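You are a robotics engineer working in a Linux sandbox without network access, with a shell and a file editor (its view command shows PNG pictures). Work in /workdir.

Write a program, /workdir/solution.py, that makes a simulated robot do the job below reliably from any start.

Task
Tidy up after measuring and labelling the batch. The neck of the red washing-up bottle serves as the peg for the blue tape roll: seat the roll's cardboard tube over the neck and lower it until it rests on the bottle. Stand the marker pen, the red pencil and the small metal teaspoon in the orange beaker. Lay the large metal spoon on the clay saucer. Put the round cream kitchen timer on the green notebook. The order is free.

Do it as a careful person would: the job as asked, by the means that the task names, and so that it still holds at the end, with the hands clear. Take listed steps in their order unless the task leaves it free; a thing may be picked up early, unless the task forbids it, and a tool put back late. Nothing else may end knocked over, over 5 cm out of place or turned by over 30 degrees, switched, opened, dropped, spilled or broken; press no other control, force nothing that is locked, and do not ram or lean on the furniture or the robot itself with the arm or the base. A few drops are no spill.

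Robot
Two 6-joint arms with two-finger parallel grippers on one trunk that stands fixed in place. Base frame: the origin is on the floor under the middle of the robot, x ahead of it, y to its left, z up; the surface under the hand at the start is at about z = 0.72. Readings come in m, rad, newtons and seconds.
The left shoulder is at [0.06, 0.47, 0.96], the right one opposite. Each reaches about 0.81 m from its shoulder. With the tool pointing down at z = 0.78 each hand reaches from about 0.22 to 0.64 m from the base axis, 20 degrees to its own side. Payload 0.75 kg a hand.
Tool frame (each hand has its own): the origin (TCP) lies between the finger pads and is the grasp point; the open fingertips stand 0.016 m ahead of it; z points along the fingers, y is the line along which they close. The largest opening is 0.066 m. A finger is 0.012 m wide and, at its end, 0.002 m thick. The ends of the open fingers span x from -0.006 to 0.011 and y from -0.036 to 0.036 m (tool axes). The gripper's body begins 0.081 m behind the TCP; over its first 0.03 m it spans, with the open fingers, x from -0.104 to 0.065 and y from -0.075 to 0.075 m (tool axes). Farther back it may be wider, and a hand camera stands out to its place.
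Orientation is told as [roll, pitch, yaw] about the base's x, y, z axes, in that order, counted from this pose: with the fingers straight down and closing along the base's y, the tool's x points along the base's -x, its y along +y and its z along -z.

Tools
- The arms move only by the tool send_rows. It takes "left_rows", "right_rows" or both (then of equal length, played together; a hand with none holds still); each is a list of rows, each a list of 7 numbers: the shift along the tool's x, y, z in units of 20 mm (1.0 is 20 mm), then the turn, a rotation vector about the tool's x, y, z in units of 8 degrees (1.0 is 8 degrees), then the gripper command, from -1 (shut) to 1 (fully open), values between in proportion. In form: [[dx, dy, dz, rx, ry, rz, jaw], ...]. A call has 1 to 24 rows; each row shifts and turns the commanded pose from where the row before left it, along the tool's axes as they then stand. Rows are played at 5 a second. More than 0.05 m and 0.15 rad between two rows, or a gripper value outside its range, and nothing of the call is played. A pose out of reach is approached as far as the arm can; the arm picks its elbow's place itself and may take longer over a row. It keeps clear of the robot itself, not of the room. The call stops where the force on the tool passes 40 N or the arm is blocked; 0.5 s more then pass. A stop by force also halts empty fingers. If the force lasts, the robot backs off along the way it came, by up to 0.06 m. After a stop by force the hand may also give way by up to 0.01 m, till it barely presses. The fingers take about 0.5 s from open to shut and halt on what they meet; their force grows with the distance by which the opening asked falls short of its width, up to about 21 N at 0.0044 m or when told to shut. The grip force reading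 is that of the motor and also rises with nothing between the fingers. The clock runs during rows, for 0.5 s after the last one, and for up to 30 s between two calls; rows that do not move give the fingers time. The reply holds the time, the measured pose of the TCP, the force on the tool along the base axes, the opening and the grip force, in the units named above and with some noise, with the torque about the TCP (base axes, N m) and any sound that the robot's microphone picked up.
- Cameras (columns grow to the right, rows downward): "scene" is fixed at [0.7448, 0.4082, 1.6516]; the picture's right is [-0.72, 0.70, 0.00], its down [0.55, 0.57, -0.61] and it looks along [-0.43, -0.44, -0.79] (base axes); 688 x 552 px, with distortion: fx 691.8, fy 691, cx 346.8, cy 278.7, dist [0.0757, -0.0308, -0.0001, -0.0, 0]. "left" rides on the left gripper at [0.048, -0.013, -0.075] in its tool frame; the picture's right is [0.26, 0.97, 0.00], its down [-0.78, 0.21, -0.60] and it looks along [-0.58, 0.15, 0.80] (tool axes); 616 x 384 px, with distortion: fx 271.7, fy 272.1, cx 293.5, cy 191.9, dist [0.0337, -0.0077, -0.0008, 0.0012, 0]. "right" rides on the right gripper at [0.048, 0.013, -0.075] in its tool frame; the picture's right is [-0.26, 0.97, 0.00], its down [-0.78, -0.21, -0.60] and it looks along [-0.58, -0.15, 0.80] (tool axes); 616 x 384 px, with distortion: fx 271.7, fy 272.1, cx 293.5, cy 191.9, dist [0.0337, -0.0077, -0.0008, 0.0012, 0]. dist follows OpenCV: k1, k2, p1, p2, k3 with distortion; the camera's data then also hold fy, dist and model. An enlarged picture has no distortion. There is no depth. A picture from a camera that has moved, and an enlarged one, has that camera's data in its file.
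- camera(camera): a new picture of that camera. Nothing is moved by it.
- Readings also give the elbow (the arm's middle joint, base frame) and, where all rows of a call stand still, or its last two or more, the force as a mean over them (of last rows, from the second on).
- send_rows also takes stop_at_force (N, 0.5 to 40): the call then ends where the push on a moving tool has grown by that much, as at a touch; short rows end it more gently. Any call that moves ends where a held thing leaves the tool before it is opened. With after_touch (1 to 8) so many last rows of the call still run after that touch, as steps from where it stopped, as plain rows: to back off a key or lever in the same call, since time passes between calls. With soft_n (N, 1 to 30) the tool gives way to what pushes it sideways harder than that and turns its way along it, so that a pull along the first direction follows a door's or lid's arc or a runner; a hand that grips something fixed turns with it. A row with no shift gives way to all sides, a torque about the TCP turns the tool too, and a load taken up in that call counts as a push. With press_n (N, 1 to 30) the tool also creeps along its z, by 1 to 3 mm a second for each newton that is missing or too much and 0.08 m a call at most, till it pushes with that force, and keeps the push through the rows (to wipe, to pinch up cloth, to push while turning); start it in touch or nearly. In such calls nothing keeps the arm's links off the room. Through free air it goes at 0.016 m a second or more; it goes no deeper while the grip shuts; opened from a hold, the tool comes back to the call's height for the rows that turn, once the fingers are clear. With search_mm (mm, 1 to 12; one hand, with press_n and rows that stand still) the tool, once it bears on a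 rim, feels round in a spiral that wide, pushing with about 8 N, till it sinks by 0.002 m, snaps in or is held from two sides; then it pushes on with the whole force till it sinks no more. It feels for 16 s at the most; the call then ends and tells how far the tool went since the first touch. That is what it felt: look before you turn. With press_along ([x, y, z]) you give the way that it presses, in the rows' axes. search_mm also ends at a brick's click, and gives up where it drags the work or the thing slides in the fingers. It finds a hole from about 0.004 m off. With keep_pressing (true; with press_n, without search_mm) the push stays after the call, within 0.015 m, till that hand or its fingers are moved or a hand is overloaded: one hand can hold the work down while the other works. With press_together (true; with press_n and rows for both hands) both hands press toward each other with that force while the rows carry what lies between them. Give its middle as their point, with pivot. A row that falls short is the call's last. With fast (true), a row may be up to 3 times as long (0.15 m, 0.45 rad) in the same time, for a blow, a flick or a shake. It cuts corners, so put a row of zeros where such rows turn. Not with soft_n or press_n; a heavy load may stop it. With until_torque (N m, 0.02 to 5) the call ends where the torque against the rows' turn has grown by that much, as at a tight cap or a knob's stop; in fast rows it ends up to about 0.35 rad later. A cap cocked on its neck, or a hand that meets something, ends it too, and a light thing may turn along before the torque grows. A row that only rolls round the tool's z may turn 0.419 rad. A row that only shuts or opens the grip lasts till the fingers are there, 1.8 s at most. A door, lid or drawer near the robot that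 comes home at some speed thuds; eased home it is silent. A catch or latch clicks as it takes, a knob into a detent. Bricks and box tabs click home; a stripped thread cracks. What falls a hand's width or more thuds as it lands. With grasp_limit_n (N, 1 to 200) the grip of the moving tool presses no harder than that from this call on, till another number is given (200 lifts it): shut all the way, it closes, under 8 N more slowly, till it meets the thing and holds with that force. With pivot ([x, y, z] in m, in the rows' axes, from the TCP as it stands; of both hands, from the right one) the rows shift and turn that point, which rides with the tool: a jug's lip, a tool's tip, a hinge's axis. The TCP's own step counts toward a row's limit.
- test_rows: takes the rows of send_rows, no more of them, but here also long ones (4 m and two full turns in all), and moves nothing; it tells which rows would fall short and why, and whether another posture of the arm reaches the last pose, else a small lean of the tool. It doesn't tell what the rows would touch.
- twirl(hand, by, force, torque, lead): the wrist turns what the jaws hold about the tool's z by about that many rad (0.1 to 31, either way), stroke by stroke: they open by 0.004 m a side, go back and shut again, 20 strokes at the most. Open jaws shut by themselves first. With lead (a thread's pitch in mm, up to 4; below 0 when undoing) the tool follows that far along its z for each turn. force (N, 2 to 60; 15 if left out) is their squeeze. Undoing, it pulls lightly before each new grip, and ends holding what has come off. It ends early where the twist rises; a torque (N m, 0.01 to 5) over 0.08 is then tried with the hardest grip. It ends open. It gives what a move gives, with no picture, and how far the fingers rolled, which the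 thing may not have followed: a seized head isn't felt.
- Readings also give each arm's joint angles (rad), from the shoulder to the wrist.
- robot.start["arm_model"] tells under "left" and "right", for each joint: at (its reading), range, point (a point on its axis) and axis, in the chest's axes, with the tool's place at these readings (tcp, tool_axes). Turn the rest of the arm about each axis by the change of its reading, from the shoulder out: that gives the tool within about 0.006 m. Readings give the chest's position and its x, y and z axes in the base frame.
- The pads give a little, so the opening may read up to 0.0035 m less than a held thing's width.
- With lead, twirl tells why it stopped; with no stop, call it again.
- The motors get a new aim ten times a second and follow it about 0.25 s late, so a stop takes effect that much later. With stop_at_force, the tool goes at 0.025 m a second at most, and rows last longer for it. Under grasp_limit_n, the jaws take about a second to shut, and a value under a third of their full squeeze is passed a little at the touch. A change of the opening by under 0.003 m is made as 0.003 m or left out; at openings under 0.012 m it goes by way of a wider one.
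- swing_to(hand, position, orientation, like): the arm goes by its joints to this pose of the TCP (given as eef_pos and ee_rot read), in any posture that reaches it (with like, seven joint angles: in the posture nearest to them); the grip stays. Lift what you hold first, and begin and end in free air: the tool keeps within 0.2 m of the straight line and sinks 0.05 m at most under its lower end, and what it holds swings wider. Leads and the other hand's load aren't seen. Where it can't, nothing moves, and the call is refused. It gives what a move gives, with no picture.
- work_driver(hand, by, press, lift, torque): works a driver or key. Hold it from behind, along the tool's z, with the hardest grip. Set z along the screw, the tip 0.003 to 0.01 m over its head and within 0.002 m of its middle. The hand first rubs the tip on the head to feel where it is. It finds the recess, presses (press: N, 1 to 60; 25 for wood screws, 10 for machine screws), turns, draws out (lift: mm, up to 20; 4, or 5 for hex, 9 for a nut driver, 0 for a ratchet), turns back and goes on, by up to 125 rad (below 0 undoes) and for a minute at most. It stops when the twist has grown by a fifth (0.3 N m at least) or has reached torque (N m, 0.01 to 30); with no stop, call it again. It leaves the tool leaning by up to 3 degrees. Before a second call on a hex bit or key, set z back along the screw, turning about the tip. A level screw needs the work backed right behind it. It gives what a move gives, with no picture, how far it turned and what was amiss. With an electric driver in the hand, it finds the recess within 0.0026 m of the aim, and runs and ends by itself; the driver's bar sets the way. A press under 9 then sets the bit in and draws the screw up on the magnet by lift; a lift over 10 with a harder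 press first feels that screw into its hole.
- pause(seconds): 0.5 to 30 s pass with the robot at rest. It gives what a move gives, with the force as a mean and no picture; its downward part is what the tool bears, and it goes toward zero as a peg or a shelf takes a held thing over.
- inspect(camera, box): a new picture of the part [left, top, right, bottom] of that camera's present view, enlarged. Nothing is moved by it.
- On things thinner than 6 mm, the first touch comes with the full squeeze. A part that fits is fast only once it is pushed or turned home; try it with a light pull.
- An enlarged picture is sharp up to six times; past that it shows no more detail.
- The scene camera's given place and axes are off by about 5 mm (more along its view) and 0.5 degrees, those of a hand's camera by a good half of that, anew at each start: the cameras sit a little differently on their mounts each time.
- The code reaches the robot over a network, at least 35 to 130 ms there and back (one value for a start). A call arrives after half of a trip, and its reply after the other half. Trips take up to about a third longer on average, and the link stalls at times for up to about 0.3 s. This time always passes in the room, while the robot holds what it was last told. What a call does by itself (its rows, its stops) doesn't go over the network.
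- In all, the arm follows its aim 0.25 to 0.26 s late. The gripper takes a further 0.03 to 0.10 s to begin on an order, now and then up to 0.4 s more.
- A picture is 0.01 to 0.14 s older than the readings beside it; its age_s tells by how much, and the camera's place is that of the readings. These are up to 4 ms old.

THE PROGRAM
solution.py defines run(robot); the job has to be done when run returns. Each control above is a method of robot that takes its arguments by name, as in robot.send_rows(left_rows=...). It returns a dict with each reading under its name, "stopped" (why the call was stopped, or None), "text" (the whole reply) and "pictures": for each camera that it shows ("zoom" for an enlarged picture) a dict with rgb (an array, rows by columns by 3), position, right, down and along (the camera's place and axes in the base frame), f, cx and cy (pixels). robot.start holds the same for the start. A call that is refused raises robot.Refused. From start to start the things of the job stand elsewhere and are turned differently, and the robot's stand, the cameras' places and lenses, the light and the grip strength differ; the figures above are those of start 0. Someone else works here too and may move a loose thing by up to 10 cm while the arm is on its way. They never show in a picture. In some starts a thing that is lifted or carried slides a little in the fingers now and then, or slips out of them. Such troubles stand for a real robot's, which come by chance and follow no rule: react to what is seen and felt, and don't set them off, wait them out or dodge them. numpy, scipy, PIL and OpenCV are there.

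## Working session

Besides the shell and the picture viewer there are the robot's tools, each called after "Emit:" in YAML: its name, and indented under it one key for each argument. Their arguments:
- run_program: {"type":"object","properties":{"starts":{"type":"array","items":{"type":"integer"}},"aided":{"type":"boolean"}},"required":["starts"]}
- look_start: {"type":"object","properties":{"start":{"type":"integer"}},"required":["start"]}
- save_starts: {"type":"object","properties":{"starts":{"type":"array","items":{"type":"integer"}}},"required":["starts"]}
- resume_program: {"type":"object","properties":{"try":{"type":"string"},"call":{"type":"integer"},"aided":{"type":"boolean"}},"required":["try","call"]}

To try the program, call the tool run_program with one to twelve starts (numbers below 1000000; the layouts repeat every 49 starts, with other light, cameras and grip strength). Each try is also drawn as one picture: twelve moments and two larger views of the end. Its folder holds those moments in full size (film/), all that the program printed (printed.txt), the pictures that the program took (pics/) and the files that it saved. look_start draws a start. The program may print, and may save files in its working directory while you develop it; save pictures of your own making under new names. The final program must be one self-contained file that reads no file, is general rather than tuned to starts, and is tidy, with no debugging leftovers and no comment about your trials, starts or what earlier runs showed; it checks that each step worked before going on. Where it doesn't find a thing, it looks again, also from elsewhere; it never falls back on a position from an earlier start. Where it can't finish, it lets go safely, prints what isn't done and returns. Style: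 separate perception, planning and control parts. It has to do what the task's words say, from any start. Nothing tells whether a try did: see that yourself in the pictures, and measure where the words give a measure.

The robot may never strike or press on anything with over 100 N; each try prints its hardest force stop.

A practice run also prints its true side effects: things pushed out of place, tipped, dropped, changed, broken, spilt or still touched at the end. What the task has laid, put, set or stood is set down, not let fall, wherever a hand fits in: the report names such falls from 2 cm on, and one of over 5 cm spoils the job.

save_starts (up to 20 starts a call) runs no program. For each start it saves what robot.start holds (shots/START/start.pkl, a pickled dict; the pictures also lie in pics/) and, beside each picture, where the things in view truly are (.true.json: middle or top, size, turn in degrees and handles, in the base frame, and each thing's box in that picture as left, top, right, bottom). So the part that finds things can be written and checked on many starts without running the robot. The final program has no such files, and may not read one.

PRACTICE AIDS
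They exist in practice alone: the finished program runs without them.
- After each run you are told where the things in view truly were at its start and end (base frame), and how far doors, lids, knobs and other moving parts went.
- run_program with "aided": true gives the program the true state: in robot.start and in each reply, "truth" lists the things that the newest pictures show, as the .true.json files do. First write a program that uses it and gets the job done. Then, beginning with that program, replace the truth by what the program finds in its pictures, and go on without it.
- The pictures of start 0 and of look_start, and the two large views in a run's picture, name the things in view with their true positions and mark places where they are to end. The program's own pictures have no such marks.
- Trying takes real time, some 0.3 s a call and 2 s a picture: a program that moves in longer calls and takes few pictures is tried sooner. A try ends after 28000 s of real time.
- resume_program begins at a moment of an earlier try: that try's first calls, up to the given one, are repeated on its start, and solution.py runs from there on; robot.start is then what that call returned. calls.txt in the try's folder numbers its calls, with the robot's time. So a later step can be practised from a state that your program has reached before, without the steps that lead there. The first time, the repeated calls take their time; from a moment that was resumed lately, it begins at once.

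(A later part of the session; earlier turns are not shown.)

```bash
cd /workdir && cat src/p4_space.py src/p5_plan.py
```

```text
# ======================================================================================
# Planning: free space and routes
# ======================================================================================

ROBOT_STAND = [prism((-0.05, 0), 0.785, 0.835, 0.002, half=(0.22, 0.63)), prism((-0.2, 0), 0.8, 1.7, 0.04)]
SELF_MARGIN = 0.005     # the robot keeps this far from its stand, by where its readings put the hand
NO_BALLS = np.zeros((0, 4))


def least_gap(prisms, balls):
    return (distance_to(prisms, balls[..., :3]) - balls[..., 3]).min(-1, initial=0.12)


def link_balls(model, q):
    """Balls along the forearm and the upper arm."""
    elbow, wrist, _ = model.chain(q)
    share = np.array([0.15, 0.32, 0.5, 0.68, 0.85, 1.0])[:, None]
    fore = wrist[..., None, :] + share * (elbow - wrist)[..., None, :]
    upper = model.shoulder + share[1:] * (elbow - model.shoulder)[..., None, :]
    centres = np.concatenate([fore, upper], -2)
    return np.concatenate([centres, np.full(centres.shape[:-1] + (1,), 0.042)], -1)


@dataclass
class Space:
    """What one arm, with its jaws at some opening and perhaps a load, has to keep clear of."""

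    side: str
    model: Kinematics
    prisms: list
    opening: float = FULL_OPENING
    load: np.ndarray = field(default_factory=lambda: NO_BALLS)

    def gap(self, balls):
        own_base = [prism(self.model.shoulder, 0.8, 1.03, 0.075)]
        return least_gap(self.prisms + ROBOT_STAND + own_base, balls)

    def clearance(self, q, at_table=False):
        """The least gap of the arm, the hand and its load. At a grasp, fingertips and load may be at the table."""
        fingers, body = hand_balls(self.side, self.opening)
        balls = carried(self.model.forward(q), np.vstack([fingers, self.load, body]))
        above = balls[..., 2] - balls[..., 3] - TABLE
        above[..., :len(fingers) + len(self.load)] += 0.03 * at_table
        links = link_balls(self.model, q)
        as_read = carried(Kinematics(self.model.shoulder).forward(q), body)
        return np.min([self.gap(balls), above.min(-1), least_gap(self.prisms + ROBOT_STAND, links),
                       least_gap(ROBOT_STAND, as_read) - SELF_MARGIN], 0)

    def waypoints(self, start, goal, count):
        """Postures that might serve on a way: round both ends, straight above and behind them, and between."""
        chance = np.random.default_rng(0)
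        share = np.clip(chance.uniform(-0.4, 1.4, (count, 1)), 0, 1)
        noise = chance.normal(size=(count, 6)) * [0.25, 0.25, 0.3, 0.2, 0.3, 0.15] - [0, 0.4, 0, 0, 0, 0]
        postures = [start + share * (goal - start) + chance.uniform(0.05, 1, (count, 1)) * noise]
        up, back = combinations([0, 0.03, 0.06, 0.1, 0.15, 0.2], [0, 0.04, 0.09])
        for q in (start, goal):
            withdrawn = shift(np.outer(up, UP)) @ self.model.forward(q) @ shift(np.outer(-back, UP))
            postures.append(self.model.solve_near(withdrawn, q))
        postures = np.vstack(postures)
        over_table = self.model.forward(postures)[:, 0, 3] > 0.25
        return postures[(self.model.margin(postures) > 0.02) & (over_table | (len(self.load) == 0))]

    def route(self, start, goal):
        """Corners of a short way through joint space, with a wide margin if there is room for one."""
        for margin, count in product((0.045, 0.03, 0.018, 0.008), (50, 200)):
            corners = self.route_with(start, goal, margin, count)
            if corners is not None:
                return corners
        raise Trouble(f"no free way for the {self.side} arm")

    def route_with(self, start, goal, margin, count):
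        """The shortest way by the waypoints that keeps the margin, or near its ends what they have."""
        ends = np.array([start, goal])
        room, spots = self.clearance(ends) - 0.002, self.model.forward(ends)[:, :3, 3]

        def clear(q):
            away = norm(self.model.forward(q)[:, None, :3, 3] - spots)
            return self.clearance(q) >= np.minimum(margin, (room + 5 * margin * away).min(1))

        def joined(a, b):
            return clear(np.linspace(a, b, int(effort(b - a) / 0.02) + 3)).all()

        if joined(start, goal):
            return [goal]
        nodes = self.waypoints(start, goal, count)
        nodes = np.vstack([ends, nodes[clear(nodes)]])
        lengths, tried = effort(nodes[:, None] - nodes) ** 1.2 + 0.02, {}
        for _ in range(400):
            onward, way = dijkstra(lengths, indices=1, return_predecessors=True)[1], [0]
            while way[-1] > 1 or len(way) == 1:
                way.append(onward[way[-1]])
            if way[-1] != 1:
                return None
            for leg in zip(way, way[1:]):
                tried[leg] = tried.get(leg) or joined(*nodes[list(leg)])
                lengths[leg] = lengths[leg[::-1]] = lengths[leg] * tried[leg]
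            if all(tried[leg] for leg in zip(way, way[1:])):
                return nodes[way[1:]]
        return None


def effort(step):
    """Roughly how far (m) a change of the joints moves the farthest part of the hand."""
    return norm(step * np.array([0.6, 0.6, 0.45, 0.2, 0.22, 0.11]))


def line(model, q, T, step=0.01):
    """Postures that take the tool straight from posture q to pose T."""
    start = model.forward(q)
    twist = twist_between(start, T)
    count = int(max(norm(twist[3:]) / step, norm(twist[:3]) / (4 * step))) + 1
    path = [q]
    for share in np.arange(1, count + 1) / count:
        path.append(model.solve_near(nudged(start, twist * share), path[-1]))
    return np.array(path[1:])


def lookouts(space, lens, targets, seed, count=4000):
    """Postures well clear of everything, and how sharply (0 to 1) the hand's camera sees the targets from each."""
    chance = np.random.default_rng(seed)
    outward = 1 if space.side == "left" else -1
    spots = chance.uniform([0.25, -0.15, 0.82], [0.56, 0.42, 1.02], (count, 3)) * [1, outward, 1]
    heading = bearing(spots - space.model.shoulder) + chance.normal(0, 0.9, count)
    axes = tool_axes(heading, chance.uniform(0, 1.4, count), chance.uniform(-np.pi, np.pi, count))
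    q = space.model.solve(pose(axes, spots)).reshape(-1, 6)
    q = q[(space.model.margin(q) > 0.08) & (np.abs(q[:, 2] - 1.7) < 0.75) & (np.abs(q[:, 3]) < 2.0)]
    q = q[space.clearance(q) > 0.055]
    tool = space.model.forward(q)
    eye = (tool @ lens.T)[:, None, :3, 3]
    near = norm(targets[:, :2] - eye[..., :2]) < 1.8 * (eye[..., 2] - TABLE)
    return q, (lens.sees(apply(inverse(tool), targets)) & near) / (1 + (norm(targets - eye) / 0.25) ** 2)


# ======================================================================================
# Planning: how to take each thing and how to set it down
# ======================================================================================

HOPELESS = 10.0


def shortfall(value, wish, least):
    """A cost that is 0 down to the wished value, 1 at the least value and hopeless below that."""
    lack = np.maximum(wish - value, 0) / (wish - least)
    return np.minimum(lack, 1) ** 2 + (lack > 1) * (HOPELESS + 2 * lack)


def spread(gene, low, high):
    return low + gene * (high - low)


def half_turn(gene):
    return np.pi * (gene > 0.5)


def tilted(toward):
    """Rotations that tilt the vertical toward level vectors, by the angles that their lengths give."""
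    return from_rotvec(np.cross(UP, toward).reshape(-1, 3)).reshape(toward.shape + (3,))


def kinship(holds, other):
    """How much (0 to 1) each hold is like another."""
    return np.exp(-np.square((holds - other)[:, :3] / [0.25, 0.25, 0.25, 0.025]).sum((1, 2)))


def pinch(axes, at, height, opening):
    """Tool poses with a point of a thing along x midway between the fingers, and their lowest corner at a height."""
    z = height + 0.0055 * np.abs(axes[:, 2, 0]) + (opening / 2 + 0.002) * np.abs(axes[:, 2, 1])
    tips = np.c_[at[:, 0], (at[:, 2] - z) * axes[:, 2, 1] / axes[:, 1, 1], z]
    return pose(axes, tips - axes @ [0.0025, 0, TIP])


@dataclass(eq=False)
class Chore:
    """A thing and the host where it belongs. Genes from 0 to 1 shape the grasp and the setting down;
    the fourth and fifth choose between half turns.
    grasps(genes) gives tool poses in the thing's frame and their cost. settings(genes, hold), for the thing's poses
    in the tool frame, gives its way (n, k, 4, 4) in the host's frame and the cost of that."""

    thing: str
    host: str
    opening: float      # of the jaws before the grasp
    widths: tuple       # the readings of the jaws that a good grasp gives
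    loosened: float     # of the jaws when they let go
    dive = 0.0          # how far past the planned grasp the fingers are sent, so that they meet the table
    snug = 0.0          # by how much less room than usual the hand has at the host
    play = 0.008        # how far the host may give way while the thing is lowered
    round = tall = False

    def approach(self, tool):
        """The offset from which the hand comes to the grasp."""
        return UP * 0.06 + 0 * tool[..., :3, 2]

    def retreat(self, tool, thing):
        """Offsets (n, 2, 3) by which the hand leaves what it has set down."""
        return self.approach(tool)[:, None] * np.array([[0.5], [1.1]])

    def rests(self, T):
        """Where in the host's frame the thing may come to rest, the likeliest pose first, when let go at pose T."""
        return T[None]


@dataclass(eq=False)
class StandStick(Chore):
    """Taken near one end, raised upright and put into the beaker with its foot on the floor."""

    half_length: float
    radius: float       # where it is taken
    foot_radius: float
    insets: tuple       # how far from its end it may be taken
    roll: float         # how far the hand may lean about its length
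    either_way: bool    # whether either end may go down
    dive: float
    play = 0.028

    def grasps(self, g):
        lean, roll = spread(g[:, 0], -0.6, 0.87), spread(g[:, 1], -self.roll, self.roll)
        end = half_turn(g[:, 3]) * self.either_way
        axes = turn(0, roll) @ tool_axes(end, lean, half_turn(g[:, 4]))
        at = np.outer((spread(g[:, 2], *self.insets) - self.half_length) * np.cos(end), EX) + UP * self.radius
        cost = (roll / self.roll) ** 2 + 0.6 * (lean / 0.87) ** 2 + 0.5 * (g[:, 2] - 0.5) ** 2
        return pinch(axes, at, 0.0 if self.dive else 0.002, self.opening), cost

    def settings(self, g, hold):
        tool = inverse(hold)
        down = np.outer(-np.sign(tool[:, 0, 3]), EX)
        ahead = unit(tool[:, :3, 2] * [0, 1, 1])
        upright = np.stack([ahead, np.cross(ahead, down), -down], 1)
        foot = level_vector(g[:, 1] * (0.03 - self.foot_radius), 2 * np.pi * g[:, 2])
        crossing = level_vector(g[:, 3] * (0.035 - self.radius), 2 * np.pi * g[:, 4])
        tilt = (crossing - foot) / BEAKER_RIM
        entry = level_vector(g[:, 5] * 0.02, 2 * np.pi * g[:, 6]) + UP * (BEAKER_RIM + 0.025)
        early = np.linspace(1, 0, 6)[:, None]
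        last = foot + np.outer(BEAKER_FLOOR + spread(g[:, 8], 0.006, 0.014), UP)
        feet = early * entry[:, None] + (1 - early) * last[:, None]
        axes = tilted(tilt[:, None] - early * EX * 0.45 * g[:, 7, None, None]) @ upright[:, None]
        ways = pose(axes, feet) @ shift(-down * self.half_length - UP * self.radius)[:, None]
        rolling = (norm(foot + crossing) / 0.04) ** 2 * self.either_way
        cost = 0.5 * np.maximum(1 - norm(tilt) / 0.25, 0) ** 2 + 0.4 * rolling + 0.3 * (g[:, [5, 7, 8]] ** 2).sum(1)
        return pose(turn(2, 2 * np.pi * g[:, 0]), np.zeros(3))[:, None] @ ways, cost

    def rests(self, T):
        upward = T[:3, 0] * np.sign(T[2, 0])
        foot = apply(T, self.radius * UP[None])[0] - upward * self.half_length
        toward = unit(upward * [1, 1, 0])
        ahead = foot @ toward
        to_rim = np.sqrt(max(ahead ** 2 + (0.0415 - self.radius) ** 2 - norm(foot[:2]) ** 2, 0)) - ahead
        tipping = from_rotvec(np.cross(upward, unit(toward * to_rim + UP * (BEAKER_RIM - BEAKER_FLOOR))))
        return pose(tipping, np.r_[foot[:2], BEAKER_FLOOR]) @ shift(-foot) @ T[None]


class LaySpoon(Chore):
    """Taken by the edges of its handle and laid with the bowl on the saucer's floor and the handle on the rim."""

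    dive, snug = 0.002, 0.005

    def grasps(self, g):
        lean, roll, along = spread(g[:, 0], -0.75, 0.75), spread(g[:, 1], -0.6, 0.6), spread(g[:, 2], -0.058, -0.012)
        height = np.interp(along, [-0.06, -0.04, 0.0], [0.003, 0.006, 0.0135])
        axes = turn(0, roll) @ tool_axes(0.0, lean, half_turn(g[:, 4]))
        cost = 2.5 * (roll / 0.6) ** 2 + 0.6 * (lean / 0.75) ** 2 + (g[:, 2] - 0.3) ** 2
        cost += shortfall(height - 0.014 * np.abs(np.sin(roll)), 0.004, 0.001)
        return pinch(axes, np.c_[along, 0 * along, height], 0.0, self.opening), cost

    @staticmethod
    def lying(roll):
        bowl = pose(turn(1, 0.15) @ turn(0, roll), np.multiply.outer(0.007 * np.sin(roll) ** 2, UP) + [0.025, 0, 0.019])
        return bowl @ shift([-0.065, 0, -0.012])

    def settings(self, g, hold):
        roll, heights = spread(g[:, 1], -1.3, 1.3), np.array([0.06, 0.03, 0]) + 0.008 * g[:, 2:3]
        ways = pose(turn(2, 2 * np.pi * g[:, :1]), heights[..., None] * UP) @ self.lying(roll)[:, None]
        return ways, 1.5 * roll ** 2 + 0.4 * g[:, 2] ** 2

    def rests(self, T):
        return pose(turn(2, bearing(T[:3, 0]) + np.array([0, -0.1, 0.1])), -0.002 * UP) @ self.lying(0.0)


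class HangTape(Chore):
    """Taken by its wall, with the fingers leaning well past the cap, and lowered over the neck onto the shoulder."""

    SEAT, snug, round = 0.128, 0.005, True

    def grasps(self, g):
        lean = spread(g[:, 1], -1.0, 1.0)
        axes = tool_axes(0.0, lean, half_turn(g[:, 4]))
        tips = np.outer(0.004 * np.sin(lean), EX) + [0, 0.047, 0.021] + axes[:, :, 2] * 0.011
        around = pose(turn(2, 2 * np.pi * g[:, 0]), np.zeros(3))
        return around @ pose(axes, tips - axes @ [0.0025, 0, TIP]), 4 * shortfall(np.abs(lean), 0.92, 0.4)

    def settings(self, g, hold):
        fingers = inverse(hold)[:, :3, 2] * [1, 1, 0]
        tilt = -fingers[:, None] * 0.5 * g[:, 1, None, None] * np.array([1, 1, 0.5, 0, 0])[:, None]
        heights = np.array([0.25, 0.21, 0.18, 0.155, self.SEAT]) + 0.04 * norm(tilt) + 0.008 * g[:, 2:3]
        ways = pose(turn(2, 2 * np.pi * g[:, :1]) @ tilted(tilt), heights[..., None] * UP)
        return ways, g[:, 1] ** 2 + 3 * g[:, 2] ** 2

    def retreat(self, tool, thing):
        outward = unit((tool[:, :3, 3] - thing[:, :3, 3]) * [1, 1, 0])
        return np.stack([UP * 0.03 + 0 * outward, UP * 0.045 + 0.03 * outward], 1)

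    def rests(self, T):
        return pose(tilted(np.vstack([0.11 * k * circle(max(6 * k, 1)) for k in range(6)])), self.SEAT * UP)


class PutTimer(Chore):
    """Taken by its body, under the dial, and set on the middle of the notebook."""

    round = tall = True

    def grasps(self, g):
        axes = tool_axes(2 * np.pi * g[:, 0], spread(g[:, 1], 0.55, 0.9), half_turn(g[:, 4]))
        tips = UP * 0.019 + axes[:, :, 2] * 0.007
        return pose(axes, tips - axes @ [0.0025, 0, TIP]), 0.8 * (g[:, 1] - 0.65) ** 2

    def settings(self, g, hold):
        aside = level_vector(0.025 * g[:, 1], 2 * np.pi * g[:, 2])
        return pose(turn(2, 2 * np.pi * g[:, :1]), aside[:, None] + np.outer([0.08, 0.058, 0.013], UP)), g[:, 1] ** 2

    def approach(self, tool):
        return -0.06 * tool[..., :3, 2]

    def rests(self, T):
        return shift([[T[0, 3], T[1, 3], 0.013]])


def all_chores():
    return [
        PutTimer("timer", "notebook", opening=FULL_OPENING, widths=(0.054, 0.0635), loosened=FULL_OPENING),
        HangTape("tape", "bottle", opening=0.036, widths=(0.012, 0.022), loosened=0.024),
        LaySpoon("spoon", "saucer", opening=0.024, widths=(EMPTY, 0.013), loosened=0.022),
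        StandStick("teaspoon", "beaker", opening=0.024, widths=(EMPTY, 0.012), loosened=0.02, half_length=0.07,
                   radius=0.002, foot_radius=0.012, insets=(0.016, 0.03), roll=0.1, either_way=False, dive=0.003),
        StandStick("marker", "beaker", opening=0.034, widths=(0.013, 0.023), loosened=0.03, half_length=0.0675,
                   radius=0.009, foot_radius=0.009, insets=(0.012, 0.026), roll=0.35, either_way=True, dive=0.0),
        StandStick("pencil", "beaker", opening=0.024, widths=(0.003, 0.011), loosened=0.02, half_length=0.086,
                   radius=0.00375, foot_radius=0.004, insets=(0.018, 0.055), roll=0.16, either_way=True, dive=0.003)]


@dataclass
class Plan:
    side: str
    genes: np.ndarray
    cost: float
    hold: np.ndarray        # the thing's pose in the tool frame
    taking: np.ndarray      # postures: hovering, halfway, grasping, lifted
    setting: np.ndarray     # postures from the entry to the release, and two of the retreat


class Planner:
    """Breeds grasps and settings of one chore for one arm, for the world as it is known now."""

    GRASP_GENES, GENES = 5, 14

    def __init__(self, world, chore, arm, goal=None):
        """With a goal, the thing is to be laid there on the table instead of on its host."""
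        self.chore, self.side, self.model, self.goal = chore, arm.side, arm.model, goal
        self.thing, self.host = world.poses[chore.thing], world.poses.get(chore.host)
        self.load = world.shapes[chore.thing].balls
        self.bad_grasps = world.bad_grasps[chore.thing]
        self.around = self.beside_host = self.at_host = world.obstacles(arm.side, without=[chore.thing])
        if goal is None:
            self.beside_host = world.obstacles(arm.side, without=[chore.thing, chore.host])
            self.at_host = self.beside_host + shrunk(world.solids(chore.host), chore.snug)

    def ways(self, genes, holds):
        if self.goal is None:
            ways, cost = self.chore.settings(genes[:, self.GRASP_GENES:], holds)
            return self.host @ ways, cost
        turned = pose(turn(2, 2 * np.pi * genes[:, -1:] * self.chore.round), np.outer([0.065, 0.045, 0.001], UP))
        return self.goal @ turned, 0.0

    def stroke(self, T):
        """The easier of the two postures for each series of tool poses (n, k, 4, 4), and its strain."""
        q = self.model.solve_near(T[:, None], self.model.solve(T[:, T.shape[1] // 2])[:, :, None])
        others = np.delete(np.minimum(q - self.model.LOW, self.model.HIGH - q), 2, -1).min((-1, -2))
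        strain = (shortfall(others, 0.25, 0.05) + 2 * shortfall(q[..., 2].min(-1), 1.05, 0.5)
                  + shortfall(-q[..., 2].max(-1), -2.35, -2.75) + 0.05 * np.abs(q[..., 3]).max(-1) ** 2
                  + shortfall(-np.abs(np.diff(q[..., 3])).max(-1), -0.15, -0.6))
        best = strain.argmin(1)
        return q[np.arange(len(q)), best], strain.min(1)

    def rate(self, genes, hold=None):
        """Cost, hold and postures for each set of genes. With a hold given, the thing is in the hand already,
        and less room will do."""
        chore, count = self.chore, len(genes)
        if hold is None:
            grasps, cost = chore.grasps(genes)
            holds, tool = inverse(grasps), self.thing @ grasps
            back = chore.approach(tool)
            offsets = np.stack([back, back / 2, 0 * back, UP * 0.05 + 0 * back], 1)
            taking, strain = self.stroke(shift(offsets) @ tool[:, None])
            cost = cost + strain + sum(1.5 * kinship(holds, bad) for bad in self.bad_grasps)
        else:
            holds, cost, taking = np.broadcast_to(hold, (count, 4, 4)), np.zeros(count), np.zeros((count, 0, 6))
        ways, awkward = self.ways(genes, holds)
        tools = ways @ inverse(holds)[:, None]
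        leaving = shift(chore.retreat(tools[:, -1], ways[:, -1])) @ tools[:, -1:]
        setting, strain = self.stroke(np.concatenate([tools, leaving], 1))
        cost = cost + awkward + strain + 0.7 * effort(taking[:, -1:] - setting[:, :1]).sum(1) ** 2

        chosen = np.argsort(np.maximum(cost, HOPELESS), kind="stable")[:300]
        crowding = np.full(count, 1e3)
        hand, load = Space(self.side, self.model, self.at_host, chore.loosened), carried(ways[chosen], self.load)
        gaps = [hand.clearance(setting[chosen], at_table=self.goal is not None).min(1),
                hand.gap(load[:, :-1]).min(1) + 0.003,
                replace(hand, prisms=self.beside_host).gap(load[:, -1]) + 0.003]
        if hold is None:
            hand = Space(self.side, self.model, self.around, chore.opening)
            gaps.append(np.minimum(hand.clearance(taking[chosen, 1:], at_table=True).min(1),
                                   replace(hand, opening=FULL_OPENING).clearance(taking[chosen, 0]) - 0.005))
        crowding[chosen] = sum(1.5 * shortfall(gap, 0.016, 0.002 if hold is None else -0.002) for gap in gaps)
        return cost + crowding, holds, taking, setting

    def plan(self, genes, hold=None):
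        return Plan(self.side, genes, *(part[0] for part in self.rate(genes[None], hold)))

    def best(self, hold=None, seed=0):
        chance = np.random.default_rng(seed)
        genes = chance.random((3000, self.GENES))
        for size in np.geomspace(0.25, 0.02, 16):
            genes = genes[np.argsort(self.rate(genes, hold)[0])]
            kinds = (genes[:, 3:5] > 0.5) @ [1, 2]
            elders = np.vstack([genes[kinds == kind][:8] for kind in range(4)])
            young, mates = elders[chance.integers(len(elders), size=(2, 268))]
            young = np.where(chance.random(young.shape) < 0.15, mates, young)
            young = young + chance.normal(0, size, young.shape) * (chance.random(young.shape) < 0.4)
            young = np.where(chance.random(young.shape) < 0.03, chance.random(young.shape), young)
            genes = np.vstack([elders, np.where(chance.random(young.shape) < 0.5, young % 1, np.clip(young, 0, 1))])
        return self.plan(genes[self.rate(genes, hold)[0].argmin()], hold)


def cheapest(planners, hold=None, good=3.0):
    """The best plan of some planners, which try again while it is not good. None if all are hopeless."""
    plans = []
    for seed in range(3):
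        plans += [planner.best(hold, seed) for planner in planners]
        best = min(plans, key=lambda plan: plan.cost)
        if best.cost < good:
            break
    return best if best.cost < HOPELESS else None


def free_places(world, name, count):
    """Poses on the middle of the table, within reach of both arms, where a thing has room."""
    chance = np.random.default_rng(0)
    yaws = chance.uniform(-np.pi, np.pi, 400)
    poses = pose(turn(2, yaws), chance.uniform([0.3, -0.25, TABLE], [0.52, 0.25, TABLE], (400, 3)))
    room = least_gap(world.obstacles("left", without=[name]), carried(poses, world.shapes[name].balls))
    return poses[np.argsort(-np.minimum(room, 0.04) + 0.02 * np.abs(poses[:, 1, 3]))[:count]]


def next_move(world, chore, arms):
    """A plan that brings a thing to its host, or else to a place on the table from where one does, and that place."""
    plan = cheapest([Planner(world, chore, arm) for arm in arms])
    if plan:
        return plan, None
    for place in free_places(world, chore.thing, 10):
        later = copy(world)
        later.poses = {**world.poses, chore.thing: place}
        plan = cheapest([Planner(world, chore, arm, place) for arm in arms])
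        if plan and cheapest([Planner(later, chore, arm) for arm in arms]):
            return plan, place
    raise Impasse(f"no arm has a way to move the {chore.thing}")


def rolled_flat(shape, hold):
    """The hold of a flat handle that has rolled over between the pads, which now lie on its faces."""
    gripped = shape.balls[np.argsort(norm(shape.balls[:, :3] - inverse(hold)[:3, 3]))[:3], :3]
    face = unit(UP - EX * np.polyfit(gripped[:, 0], gripped[:, 2], 1)[0])
    pad = hold[1, :3] * np.copysign(1, hold[1, :3] @ face)
    roll = from_rotvec(unit(np.cross(face, pad)) * np.arccos(min(face @ pad, 1)))
    return hold @ pose(roll, gripped[0]) @ shift(-gripped[0])
```

```bash
cd /workdir && cat src/p6_ctrl.py src/p7_job.py
```

```text
# ======================================================================================
# Control
# ======================================================================================

class Arm:
    """Moves one arm by its joints, making up for the play that friction leaves in them."""

    SIGNS = {"left": np.array([-1, 1, 1, -1, 1, -1]), "right": np.ones(6)}
    SLACK = np.array([0.001, 0.001, 0.0012, 0.003, 0.003, 0.005])
    FRICTION = np.array([0.0025, 0.0117, 0.007, 0.0035, 0.004, 0.0035])
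    FRICTION_BY_LOAD = np.array([0, 0.0046, 0, 0, 0, 0])
    DROOP_BY_LOAD = np.array([0, 0.0114, 0.0058, 0.0084, 0.004, 0])

    def __init__(self, rig, side):
        self.rig, self.side = rig, side
        self.shoulder = np.array([0.06, 0.47 if side == "left" else -0.47, 0.96])
        self.nominal = self.model = Kinematics(self.shoulder)
        self.aim, self.jaw, self.bias = self.q, 1.0, np.zeros(6)
        self.lag, self.adrift = self.usual_lag(self.q), False

    def reading(self, name):
        return self.rig.reply[f"{self.side}_{name}"]

    @property
    def read_pose(self):
        return pose(Rotation.from_euler("xyz", self.reading("ee_rot")).as_matrix() @ DOWN, self.reading("eef_pos"))

    @property
    def q(self):
        """Joint readings, sharpened by the finer reading of the tool's pose."""
        q = np.delete(self.reading("joint angles"), 2) * self.SIGNS[self.side]
        weight = np.r_[[1.0] * 3, [4.0] * 3]
        J = self.nominal.jacobian(q) * weight[:, None]
        miss = twist_between(self.nominal.forward(q), self.read_pose) * weight
        return q + np.linalg.solve(J.T @ J + 0.1 * np.eye(6), J.T @ miss)

    @property
    def pose(self):
        return self.model.forward(self.q)

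    @property
    def opening(self):
        return self.reading("gripper_width")

    def rows(self, aims):
        T = self.nominal.forward(np.vstack([self.aim, aims]))
        step = inverse(T[:-1]) @ T[1:]
        return np.c_[step[:, :3, 3] / 0.02, to_rotvec(step[:, :3, :3]) / np.radians(8), np.full(len(step), self.jaw)]

    def play(self, aims):
        """Send joint aims, one for each row."""
        for first in range(0, len(aims), 24):
            part = aims[first:first + 24]
            self.rig.call("send_rows", **{f"{self.side}_rows": self.rows(part).tolist()})
            self.aim = part[-1]
            if self.rig.reply["stopped"]:
                self.aim, self.lag, self.adrift = self.q, self.usual_lag(self.q), True
                raise Trouble(f"the {self.side} arm was stopped: {self.rig.reply['stopped']}")

    def usual_lag(self, q):
        """Reading minus aim, for joints that last moved backward and forward. The bias is learnt on longer moves."""
        loads = Kinematics.loads(q)
        friction = self.FRICTION + self.FRICTION_BY_LOAD * np.abs(loads)
        return self.bias + self.DROOP_BY_LOAD * loads + np.outer([1, -1], friction)

    def in_rows(self, start, end):
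        """Aims from one to another in even steps, each short enough for a row."""
        for parts in range(1, 100):
            aims = np.linspace(start, end, parts + 1)
            T = self.nominal.forward(aims)
            twists = twist_between(T[:-1], T[1:])
            short = norm(twists[:, :3]).max() < 0.145 and norm(twists[:, 3:]).max() < 0.048
            if short and np.abs(aims[1] - start).max() < 0.2:
                return list(aims[1:])

    def follow(self, path, speed=0.2):
        """Go through postures at a speed (m/s), starting and ending softly."""
        corners = np.vstack([self.q, path])
        along = np.r_[0, np.cumsum(effort(np.diff(corners, axis=0)) + 1e-9)]
        count = int(1.25 * along[-1] / (0.2 * speed)) + 1
        pace = np.minimum(np.minimum(np.arange(count) + 0.5, count - 0.5 - np.arange(count)), 2.5)
        marks = np.cumsum(pace) / pace.sum() * along[-1]
        aims, reached, way = [self.aim], corners[0].copy(), np.zeros(6)
        for mark in marks:
            q = np.array([np.interp(mark, along, joint) for joint in corners.T])
            moves = np.abs(q - reached) > self.SLACK
            way[moves], reached[moves] = np.sign(q - reached)[moves], q[moves]
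            gone = np.clip(mark / 0.1 - 0.5, 0, 1)
            lag = (1 - gone) * self.lag + gone * self.usual_lag(q)
            aims += self.in_rows(aims[-1], np.where(way == 0, aims[-1], reached - np.where(way > 0, lag[1], lag[0])))
        self.play(np.array(aims[1:]))
        surprise = np.where(way == 0, 0, self.q - self.aim - np.where(way > 0, lag[1], lag[0]))
        self.lag = lag + surprise
        self.adrift |= effort(self.lag - self.usual_lag(q)).max() > 0.03
        self.bias += 0.3 * gone * np.clip(surprise, -0.01, 0.01)

    def settle(self, T, within=0.0012, tries=6):
        """Correct the last millimetres toward a pose, asking less with each try. Position counts more than turn."""
        weight = np.r_[[0.06] * 3, [1.0] * 3]
        for allowed in within + 0.0003 * np.arange(tries):
            miss = twist_between(self.pose, T) * weight
            if norm(miss[3:]) < allowed and norm(miss[:3]) < 1.5 * allowed:
                return
            J = self.model.jacobian(self.q) * weight[:, None]
            self.follow([self.q + np.linalg.solve(J.T @ J + 0.04 ** 2 * np.eye(6), J.T @ miss)], 0.05)

    def lower(self, T):
        """Go down to a pose in short steps, or till the load meets something. Tells how far above the pose that is."""
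        lag = self.lag
        for q in line(self.model, self.q, T, 0.007):
            self.lag = lag
            self.follow([q], 0.04)
            if self.pose[2, 3] - self.model.forward(q)[2, 3] > 0.0025 and self.reading("contact_force")[2] > 13:
                break
        self.ease_off()
        return max(self.pose[2, 3] - T[2, 3], 0.0)

    def ease_off(self):
        """Stay on whatever the tool has met, but press no more than friction takes up."""
        self.lag = self.usual_lag(self.q)
        self.play(np.array(self.in_rows(self.aim, self.q - np.clip(self.q - self.aim, self.lag[1], self.lag[0]))))

    def retake_aim(self):
        """After a stop or a hold-up the robot's aim is not known exactly; a swing on the spot sets it anew."""
        q = self.q
        T = self.nominal.forward(q)
        turned = Rotation.from_matrix(T[:3, :3] @ DOWN).as_euler("xyz")
        joints = np.insert(q * self.SIGNS[self.side], 2, 0)
        self.rig.call("swing_to", hand=self.side, position=T[:3, 3].tolist(), orientation=turned.tolist(),
                      like=joints.tolist())
        self.aim, self.lag, self.adrift = q, self.usual_lag(q), False

    def set_jaws(self, opening):
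        self.jaw = 2 * np.clip(opening / FULL_OPENING, 0, 1) - 1
        self.play(np.array([self.aim] * 2))

    def balls(self):
        """Balls that cover the whole arm as it stands."""
        hand = carried(self.pose, np.vstack(hand_balls(self.side, self.opening)))
        return np.vstack([hand, link_balls(self.model, self.q)])


class Rig:
    """The robot: its arms, its cameras and what is known of their errors."""

    def __init__(self, robot):
        self.robot, self.reply = robot, robot.start
        self.arms = {side: Arm(self, side) for side in SIDES}
        pictures = robot.start["pictures"]
        mounts = {side: inverse(arm.read_pose) @ told_pose(pictures[side]) for side, arm in self.arms.items()}
        shoulders = {side: arm.shoulder for side, arm in self.arms.items()}
        self.calibration = Calibration(told_pose(pictures["scene"]), shoulders, mounts)
        self.overview = View(pictures["scene"], self.calibration.scene)
        self.lenses = {side: View(pictures[side], mounts[side]) for side in SIDES}
        for side, lens in self.lenses.items():
            lens.hide(np.vstack(hand_balls(side, FULL_OPENING)))
        self.grain, self.cameras = None, []

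    def ask(self, name, **arguments):
        try:
            return getattr(self.robot, name)(**arguments)
        except self.robot.Refused as refusal:
            raise Trouble(f"the robot refused {name}: {refusal}") from refusal

    def call(self, name, **arguments):
        self.reply = self.ask(name, **arguments)

    def view(self, picture, side, q=None):
        """A view without the arms. Its camera's pose keeps up with the calibration."""
        view = View(picture, self.calibration.camera(side, q))
        self.cameras.append((view.T, side, q))
        for arm in self.arms.values():
            view.hide(arm.balls())
        return view

    def scene_view(self, points, enlarged=None):
        """An enlarged scene picture round these points, put together from parts where one is too coarse."""
        pixels, size = self.overview.project(points), self.overview.size
        pixels = np.clip(pixels[pixels[:, 0] > -999], 0, size)
        low, high = pixels.min(0), pixels.max(0)
        part = (size * np.clip(((high - low) / size).max(), 1 / 6, 1 / (enlarged or 1))).astype(int)
        starts = [np.linspace(a, b - s, int(np.ceil((b - a - s) / (s - 8))) + 1) if b - a > s + 1 else [(a + b - s) / 2]
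                  for a, b, s in zip(low, high, part)]
        corners = [np.clip(corner, 0, size - part).astype(int) for corner in product(*starts)]
        counts = [((pixels >= c) & (pixels <= c + part)).all(1).sum() for c in corners]
        pictures = [self.ask("inspect", camera="scene", box=np.r_[c, c + part].tolist())["pictures"]["zoom"]
                    for c, count in zip(corners, counts) if count >= 0.1 * max(counts)]
        return self.view(stitched(pictures), "scene")

    def glance(self, arm):
        return self.view(self.ask("camera", camera=arm.side)["pictures"][arm.side], arm.side, arm.q)

    def hand_view(self, arm):
        """A picture from a hand. Where it shows enough of the table, it also improves the calibration."""
        view = self.glance(arm)
        scene, doubt = self.calibration.scene, self.calibration.doubt(arm.side, arm.q)
        rays = self.grain.register(view, scene, doubt, 55) or self.grain.register(view, scene, 0.01 + 1.5 * doubt, 90)
        if rays:
            self.calibration.add(arm.side, arm.q, *rays)
            for each in self.arms.values():
                each.model = self.calibration.model(each.side)
            for T, side, q in self.cameras:
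                T[:] = self.calibration.camera(side, q)
        return view


# ======================================================================================
# The job
# ======================================================================================

PARK = np.array([0, -0.9, 2.2, 0, 1.6, 0])


class Worker:
    """Looks, plans and moves, one chore and one arm at a time, and checks each step."""

    ROUNDS, ATTEMPTS = 3, 5

    def __init__(self, robot):
        self.rig, self.world, self.chores = Rig(robot), World(), all_chores()
        self.arms = list(self.rig.arms.values())
        self.held, self.hold, self.taken_from = None, None, None
        self.tours, self.backdrop = 0, None

    # ---------------------------------------------------------------- moving

    def space(self, arm, extra=()):
        load = carried(self.hold, self.world.shapes[self.held].balls) if self.held else NO_BALLS
        return Space(arm.side, arm.model, self.world.obstacles(arm.side, [self.held]) + list(extra), arm.opening, load)

    def go(self, arm, q, extra=()):
        if arm.adrift:
            with tolerated():
                arm.retake_aim()
        for corner in self.space(arm, extra).route(arm.q, q):
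            arm.follow([corner], 0.2 if self.held else 0.3)

    def slide(self, arm, poses, speed):
        """Take the tool straight from pose to pose."""
        path = [arm.q]
        for T in poses:
            path += list(line(arm.model, path[-1], T))
        arm.follow(path[1:], speed)

    def rise(self, arm, height):
        self.slide(arm, [shift(UP * height) @ arm.pose], 0.08)

    def park(self, arm):
        """Out of the way and out of the scene camera's sight, with the jaws open."""
        other = next(each for each in self.arms if each is not arm)
        for attempt in range(3):
            with tolerated():
                if attempt:
                    self.rise(arm, 0.04)
                if effort(arm.q - PARK) > 0.05:
                    self.go(arm, PARK, as_prisms(other.balls()[::2]))
                if arm.jaw < 1:
                    arm.set_jaws(FULL_OPENING)
                return
        raise Trouble(f"the {arm.side} arm cannot get out of the way")

    # ---------------------------------------------------------------- looking

    def table_view(self):
        area = raster((0.17, -0.62), (0.78, 0.45), 0.02).reshape(-1, 3)
        self.backdrop = self.rig.scene_view(np.vstack([area, area[area[:, 0] > 0.45] + UP * 0.22]), 3)
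        return self.backdrop

    def tour(self, arm, targets, count, calibrating=False):
        """Hand pictures that show the targets from close by or, while calibrating, teach most about the arm."""
        self.tours += 1
        postures, sharpness = lookouts(self.space(arm), self.rig.lenses[arm.side], targets, self.tours)
        views, wanted = [], np.ones(len(targets))
        for k in range(count):
            if not sharpness.any():
                break
            worth = -0.25 * effort(postures - arm.q)
            if calibrating:
                worth += np.log(np.minimum((sharpness > 0).sum(1), 200) + 1) * (1.2 if k < 3 else 0.7)
                worth += np.log(self.rig.calibration.doubt(arm.side, postures))
            else:
                worth += np.log(sharpness @ wanted + 1e-6)
                wanted *= 1 - sharpness[worth.argmax()]
            q, eyes = postures[worth.argmax()], self.rig.calibration.camera(arm.side, postures)[:, :3, 3]
            apart = (effort(postures - q) if calibrating else norm(eyes - eyes[worth.argmax()])) > 0.12
            postures, sharpness = postures[apart], sharpness[apart]
            with tolerated():
                self.go(arm, q)
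                views.append(self.rig.hand_view(arm))
        self.park(arm)
        return views

    def explore(self):
        """Find everything, and learn where the hands truly are."""
        rig, world = self.rig, self.world
        for arm in self.arms:
            self.park(arm)
        before = self.table_view()
        world.survey([before], world.things)
        rig.grain = GrainMap(before)
        for name in world.poses:
            rig.grain.leave_out(corners_of(world.solids(name)))
        grain = rig.grain.points[::25, ::25][rig.grain.seen[::25, ::25]]
        views = [view for arm in self.arms for view in self.tour(arm, grain, 8, calibrating=True)]
        self.world = world = World()
        world.survey([before] + views, world.shapes)
        world.survey([self.table_view()], world.things)
        self.seek(world.shapes)
        world.unexplored.clear()

    def seek(self, names):
        """Look from several sides at those things that are little known, and sweep the table for missing ones."""
        views = self.make_sure(names)
        missing = [name for name in names if not self.world.knows(name)]
        if missing:
            table = raster((0.2, -0.6), (0.7, 0.42), 0.03).reshape(-1, 3)
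            views += [view for arm in self.arms for view in self.tour(arm, table, 6)]
            self.world.survey([self.table_view()] + views, missing)
            self.make_sure(missing)

    def make_sure(self, names):
        world, views = self.world, []
        for name in names:
            if world.knows(name) and name not in BYSTANDERS and len(world.witnesses[name]) < 3:
                arm = self.rig.arms["left" if world.poses[name][1, 3] > 0 else "right"]
                views += self.tour(arm, corners_of(world.solids(name))[::6], 3)
                world.refine(name, [self.table_view()] + views)
        return views

    def look(self, arm, name, at_load=False):
        """Look closely at a thing and, if asked, at how the hand holds its load. Tells how far the thing has moved."""
        world, before = self.world, self.world.poses[name]
        surroundings = before[:3, 3] + circle(12) * 0.15
        points = np.vstack([surroundings, corners_of(world.solids(name)), arm.pose[:3, 3] + UP * 0.04])
        for _ in range(2):
            hand, scene = self.rig.hand_view(arm), self.rig.scene_view(points)
            if at_load:
                views = world.unobscured(self.held, [scene.since(self.backdrop), hand.colour_blind()], name)
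                self.hold = search_in_hand(world.shapes[self.held], views, arm.pose, self.hold)
            if self.held:
                world.poses[self.held] = arm.pose @ self.hold
            if name == self.held:
                return 0.0
            world.track(name, [scene, hand], follow=self.held is not None)
            if world.knows(name):
                return displacement(world.shapes[name], before, world.poses[name])
        raise Trouble(f"the {name} is not where it was")

    # ---------------------------------------------------------------- taking and setting down

    def replan(self, chore, arm, plan, goal):
        """The plan as it fits the newest look, or a new one if it has become much worse."""
        planner = Planner(self.world, chore, arm, goal)
        kept = planner.plan(plan.genes, self.hold)
        if kept.cost < min(plan.cost + 2, HOPELESS):
            return replace(kept, cost=plan.cost)
        plan = cheapest([planner], self.hold)
        if plan is None:
            raise Trouble(f"the {arm.side} arm has no way to move the {chore.thing}")
        return plan

    def take(self, chore, arm, plan, goal):
        world = self.world
        for _ in range(5):
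            self.go(arm, plan.taking[0])
            self.look(arm, chore.thing)
            plan = self.replan(chore, arm, plan, goal)
            if effort(plan.taking[0] - arm.q) < 0.04:
                break
        else:
            raise Trouble(f"there is no steady way to take the {chore.thing}")
        arm.set_jaws(chore.opening)
        self.close_in(chore, arm, plan, 0.028)
        self.look(arm, chore.thing)
        if self.close_in(chore, arm, plan, 0.008) > 0.006 or not self.grip(chore, arm, plan):
            world.bad_grasps[chore.thing].append(plan.hold)
            raise Trouble(f"the {arm.side} hand did not get the {chore.thing}")
        self.taken_from = world.poses[chore.thing]
        hold = inverse(arm.pose) @ self.taken_from
        self.held, self.hold = chore.thing, pose(plan.hold[:3, :3], np.where(EY, plan.hold[:3, 3], hold[:3, 3]))
        if not self.lift(chore, arm):
            world.bad_grasps[chore.thing].append(plan.hold)
            raise Trouble(f"the {chore.thing} slid in the fingers and was stood back")
        return plan

    def close_in(self, chore, arm, plan, short):
        """Bring the tool to its grasp, but for a distance short of it. Tells by how much it misses that place."""
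        grasp = self.world.poses[chore.thing] @ inverse(plan.hold)
        T = shift(unit(chore.approach(grasp)) * short) @ grasp
        self.slide(arm, [T], 0.06)
        if short > 0:
            arm.settle(T)
        return norm(arm.pose[:3, 3] - T[:3, 3])

    def grip(self, chore, arm, plan):
        """Go the last bit, deeper after a miss, and shut the jaws in two steps. Tells whether they have the thing."""
        misses = min(len(self.world.bad_grasps[chore.thing]), 2)
        self.close_in(chore, arm, plan, -chore.dive * (1 + misses / 2))
        arm.ease_off()
        arm.set_jaws(chore.widths[1])
        arm.set_jaws(0)
        return chore.widths[0] < arm.opening < chore.widths[1]

    def lift(self, chore, arm):
        """Tells whether the load came up firmly held. A tall one that slides down the fingers is stood back."""
        watchful = chore.tall and len(self.world.bad_grasps[chore.thing]) < 3
        grasp, before = arm.pose, self.rig.glance(arm) if watchful else None
        self.rise(arm, 0.05)
        self.check_grip(arm)
        if watchful and likeness(self.rig.glance(arm), before, corners_of(self.world.solids(self.held))) < 0.4:
            arm.lower(grasp)
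            self.held = self.hold = None
        return self.held is not None

    def check_grip(self, arm):
        """The jaws tell whether the load is still there, and whether a flat handle has rolled over in them."""
        if arm.opening < EMPTY:
            raise Trouble(f"the {self.held} has slipped out of the grip")
        if arm.opening < 0.0035:
            self.hold = rolled_flat(self.world.shapes[self.held], self.hold)

    def set_down(self, chore, arm, plan, goal):
        world, watched = self.world, chore.host if goal is None else chore.thing
        for _ in range(6):
            plan = self.replan(chore, arm, plan, goal)
            self.go(arm, plan.setting[0])
            self.check_grip(arm)
            world.poses[self.held] = arm.pose @ self.hold
            moved = self.look(arm, watched, at_load=True) > 0.006
            plan = self.replan(chore, arm, plan, goal)
            if moved or effort(plan.setting[0] - arm.q) > 0.04:
                continue
            *way, final, first, second = arm.model.forward(plan.setting)
            self.slide(arm, way[:1], 0.06)
            arm.settle(way[0], 0.002)
            self.slide(arm, way[1:], 0.08)
            arm.settle(way[-1], 0.002, 3)
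            self.check_grip(arm)
            if self.look(arm, watched) < chore.play:
                break
            self.slide(arm, way[::-1], 0.08)
        else:
            raise Trouble(f"the {chore.thing} cannot be lined up with its place")
        first, second = shift(UP * arm.lower(final)) @ [first, second]
        self.check_grip(arm)
        if goal is None:
            on_host = inverse(world.poses[chore.host]) @ arm.pose @ self.hold
            world.suppose_on(chore.thing, chore.host, chore.rests(on_host))
        else:
            world.suppose(chore.thing, goal)
        self.held = self.hold = None
        arm.set_jaws(chore.loosened)
        self.slide(arm, [first], 0.06)
        arm.settle(first, 0.005, 2)
        self.slide(arm, [second], 0.08)

    def back_off(self, arm):
        """Straight up, till the load is above whatever it is in or on."""
        height = 0.04
        if self.held:
            space, balls = self.space(arm), carried(arm.pose @ self.hold, self.world.shapes[self.held].balls)
            heights = np.arange(0.02, 0.16, 0.01)
            beside = np.vstack([np.zeros(3), circle(8) * 0.02])
            gaps = space.gap(carried(shift(beside + heights[:, None, None] * UP), balls)).min(1)
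            height = heights[np.argmax(gaps > 0.005)]
        self.rise(arm, height)

    def recover(self, chore, arm):
        """What is still held goes to its host by another way, or else back onto the table, or at the worst straight
        down till it rests. Then the hand lets go."""
        goals = [None, None, self.taken_from, *free_places(self.world, chore.thing, 6)] if self.held else []
        while self.held and arm.opening > EMPTY and goals:
            goal = goals.pop(0)
            with tolerated():
                self.back_off(arm)
                plan = cheapest([Planner(self.world, chore, arm, goal)], self.hold)
                if plan and (goal is not None or self.world.knows(chore.host)):
                    return self.set_down(chore, arm, plan, goal)
        if self.held and arm.opening > EMPTY:
            with tolerated():
                arm.lower(shift(UP * (TABLE + TIP - arm.pose[2, 3])) @ arm.pose)
        if self.held:
            self.world.suppose(self.held, self.taken_from)
            self.held = self.hold = None
        if arm.opening < chore.loosened:
            arm.set_jaws(chore.loosened)
        self.back_off(arm)

    # ---------------------------------------------------------------- the whole

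    def attempt(self, chore):
        """One move of a thing, and a look at what came of it."""
        self.seek([chore.host, chore.thing])
        for name in (chore.host, chore.thing):
            if not self.world.knows(name):
                raise Impasse(f"the {name} is not to be seen")
        if self.world.done(chore):
            return
        plan, goal = next_move(self.world, chore, self.arms)
        arm = self.rig.arms[plan.side]
        try:
            self.set_down(chore, arm, self.take(chore, arm, plan, goal), goal)
        except Trouble as trouble:
            print(trouble)
            with tolerated():
                self.recover(chore, arm)
        self.park(arm)
        self.world.survey([self.table_view()], self.world.things)

    def work(self):
        self.explore()
        for chore in self.chores * self.ROUNDS:
            with tolerated(Impasse):
                for _ in range(self.ATTEMPTS):
                    if not self.world.done(chore):
                        self.attempt(chore)


def run(robot):
    worker = Worker(robot)
    with tolerated():
        worker.work()
    for chore in worker.chores:
        if not worker.world.done(chore):
            print(f"not done: the {chore.thing} is not known to be on or in the {chore.host}")
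```

```bash
cd /workdir && cat src/p0_head.py; grep -n "region" src/*.py
```

```text
"""Tidies the table: the tape roll goes on the bottle, the marker, the pencil and the teaspoon into the beaker,
the large spoon on the saucer and the timer on the notebook.

Perception  calibrates the arms against the table's grain and finds things by fitting their outlines to pictures.
Planning    chooses for each thing an arm, a grasp and a way of setting it down, and routes round all else.
Control     turns joint paths into rows, making up for the soft joints.
The job     runs the chores, checks each step and recovers from slips and from things that were moved.
"""
from contextlib import contextmanager
from copy import copy
from dataclasses import dataclass, field, replace
from itertools import product

import cv2
import numpy as np
from scipy.optimize import least_squares
from scipy.sparse.csgraph import dijkstra
from scipy.spatial.transform import Rotation

TABLE = 0.72
SIDES = ("left", "right")
EX, EY, UP = np.eye(3)
DOWN = np.diag([-1.0, 1.0, -1.0])


class Trouble(Exception):
    """A step did not work out; the job looks again and retries."""


class Impasse(Trouble):
    """A chore cannot be done as things stand; the job goes on with the others first."""


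@contextmanager
def tolerated(kind=Trouble):
    """Tell of such a trouble and go on."""
    try:
        yield
    except kind as trouble:
        print(trouble)


# ======================================================================================
# Geometry
# ======================================================================================

def turn(axis, angle):
    """Rotation matrices about the x (0), y (1) or z (2) axis for any array of angles."""
    angle = np.asarray(angle, float)
    i, j = (axis + 1) % 3, (axis + 2) % 3
    R = np.zeros(angle.shape + (3, 3))
    R[..., axis, axis] = 1
    R[..., i, i] = R[..., j, j] = np.cos(angle)
    R[..., j, i] = np.sin(angle)
    R[..., i, j] = -np.sin(angle)
    return R


def from_rotvec(v):
    return Rotation.from_rotvec(v).as_matrix()


def to_rotvec(R):
    return Rotation.from_matrix(R).as_rotvec()


def wrap(angle):
    return (angle + np.pi) % (2 * np.pi) - np.pi


def norm(v):
    return np.linalg.norm(v, axis=-1)


def unit(v):
    return v / np.maximum(norm(v), 1e-12)[..., None]


def bearing(v):
    return np.arctan2(v[..., 1], v[..., 0])


def pose(R, p):
    """Homogeneous 4 x 4 poses from rotations and positions (broadcast)."""
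    R, p = np.asarray(R, float), np.asarray(p, float)
    T = np.zeros(np.broadcast_shapes(R.shape[:-2], p.shape[:-1]) + (4, 4))
    T[..., :3, :3], T[..., :3, 3], T[..., 3, 3] = R, p, 1
    return T


def shift(p):
    return pose(np.eye(3), p)


def inverse(T):
    Rt = np.swapaxes(T[..., :3, :3], -1, -2)
    return pose(Rt, -(Rt @ T[..., :3, 3:])[..., 0])


def apply(T, points):
    """Points (n, 3) carried by poses (..., 4, 4), giving (..., n, 3)."""
    return points @ np.swapaxes(T[..., :3, :3], -1, -2) + T[..., None, :3, 3]


def nudged(T, twist):
    """The pose turned about its own origin and shifted, both along the base axes."""
    return pose(from_rotvec(twist[:3]) @ T[:3, :3], T[:3, 3] + twist[3:])


def twist_between(A, B):
    """The twist that nudges pose A into pose B."""
    spin = to_rotvec(B[..., :3, :3] @ np.swapaxes(A[..., :3, :3], -1, -2))
    return np.concatenate([spin, B[..., :3, 3] - A[..., :3, 3]], -1)


def tool_axes(heading, lean, spin=0.0):
    """Tool axes that lean from straight down toward a heading, spun about the fingers."""
    return turn(2, heading) @ turn(1, -np.asarray(lean, float)) @ DOWN @ turn(2, spin)


def combinations(*values):
    """Every combination of the given values, as one flat array for each of them."""
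    return [g.ravel() for g in np.meshgrid(*values, indexing="ij")]


def level_vector(length, angle):
    return np.stack(np.broadcast_arrays(length * np.cos(angle), length * np.sin(angle), 0.0), -1)


def circle(count):
    return level_vector(1.0, np.linspace(0, 2 * np.pi, count, endpoint=False))


def prism(at, low, high, radius, hole=0.0, half=(0.0, 0.0), yaw=0.0, skin=0.0):
    """An upright solid: a rectangle grown by a radius, hollow out to the radius of its hole, with a skin all round."""
    return [at[0], at[1], yaw, half[0], half[1], radius, hole or -1.0, skin, low, high]


def as_prisms(balls):
    return [prism((x, y), z, z, 0.0, skin=radius) for x, y, z, radius in balls]


def shrunk(prisms, by):
    return [[*solid[:7], solid[7] - by, *solid[8:]] for solid in prisms]


def carried(T, balls):
    """Balls (x, y, z, radius) carried by poses (..., 4, 4)."""
    centres = apply(T, balls[:, :3])
    return np.concatenate([centres, np.broadcast_to(balls[:, 3:], centres.shape[:-1] + (1,))], -1)


def distance_to(prisms, points):
    """Signed distance from points (..., 3) to the nearest prism, up to 0.12 m."""
    nearest = np.full(points.shape[:-1], 0.12, np.float32)
    x, y, z = (np.ascontiguousarray(points[..., k], np.float32) for k in range(3))
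    first, last = np.array([[v.min(initial=9), v.max(initial=-9)] for v in (x, y, z)]).T
    for px, py, yaw, half_x, half_y, radius, hole, skin, low, high in np.float32(prisms):
        beside = np.maximum(first - [px, py, high], [px, py, low] - last) - skin
        if max(beside[:2].max() - radius - half_x - half_y, beside[2]) > 0.12:
            continue
        dx, dy = x - px, y - py
        if half_x or half_y:
            c, s = np.cos(yaw), np.sin(yaw)
            dx, dy = np.maximum(np.abs(c * dx + s * dy) - half_x, 0), np.maximum(np.abs(c * dy - s * dx) - half_y, 0)
        out = np.sqrt(dx * dx + dy * dy)
        side, up = np.maximum(out - radius, hole - out), np.maximum(low - z, z - high)
        outside = np.sqrt(np.maximum(side, 0) ** 2 + np.maximum(up, 0) ** 2)
        np.minimum(nearest, outside + np.minimum(np.maximum(side, up), 0) - skin, out=nearest)
    return nearest


def corners_of(prisms):
    """Points round the top and bottom edges of prisms."""
    points, ring = [], circle(24)
    for x, y, yaw, half_x, half_y, radius, _, skin, low, high in prisms:
        edge = (ring * (radius + skin) + np.sign(ring + 1e-9) * [half_x, half_y, 0]) @ turn(2, yaw).T
        points += [edge + [x, y, low - skin], edge + [x, y, high + skin]]
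    return np.vstack(points)


def placed(prisms, T):
    """Prisms given in a thing's own frame, with the thing at pose T."""
    prisms = np.array(prisms, float)
    centres = apply(T, np.c_[prisms[:, :2], prisms[:, 8:].mean(1)])
    prisms[:, 8:] += (centres[:, 2] - prisms[:, 8:].mean(1))[:, None]
    prisms[:, :2], prisms[:, 2] = centres[:, :2], prisms[:, 2] + bearing(T[:3, 0])
    return prisms.tolist()
src/p3_find.py:70:    region: tuple = ((0.19, -0.68), (0.78, 0.48))
src/p3_find.py:164:            region=((0.64, -0.46), (0.86, -0.11))),
src/p3_find.py:167:            [prism((0, 0), 0, 0.11, 0.165), prism((0, 0), 0, 0.15, 0.12)], region=((0.6, -0.74), (0.82, -0.4))),
src/p3_world.py:44:            low, high = np.array(shape.region)
src/p3_world.py:154:        spots = self.plausible(name, views, raster(*shape.region, step).reshape(-1, 3))
```

```bash
cd /workdir && ls shots | tr '\n' ' '; ls runs/054_start33 runs/054_start33/pics | head -30; cat runs/054_start33/printed.txt
```

```text
0 1 10 11 12 13 14 15 16 17 18 19 2 3 4 5 6 7 8 9 runs/054_start33:
calls.txt
film
film.png
pics
printed.txt
solution.py

runs/054_start33/pics:
000_left.json
000_left.png
000_right.json
000_right.png
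000_scene.json
000_scene.png
004_zoom.json
004_zoom.png
005_zoom.json
005_zoom.png
006_zoom.json
006_zoom.png
007_zoom.json
007_zoom.png
008_zoom.json
008_zoom.png
009_zoom.json
009_zoom.png
012_left.json
012_left.png
014_left.json
no arm has a way to move the tape
no arm has a way to move the tape
no arm has a way to move the tape
not done: the tape is not known to be on or in the bottle
```

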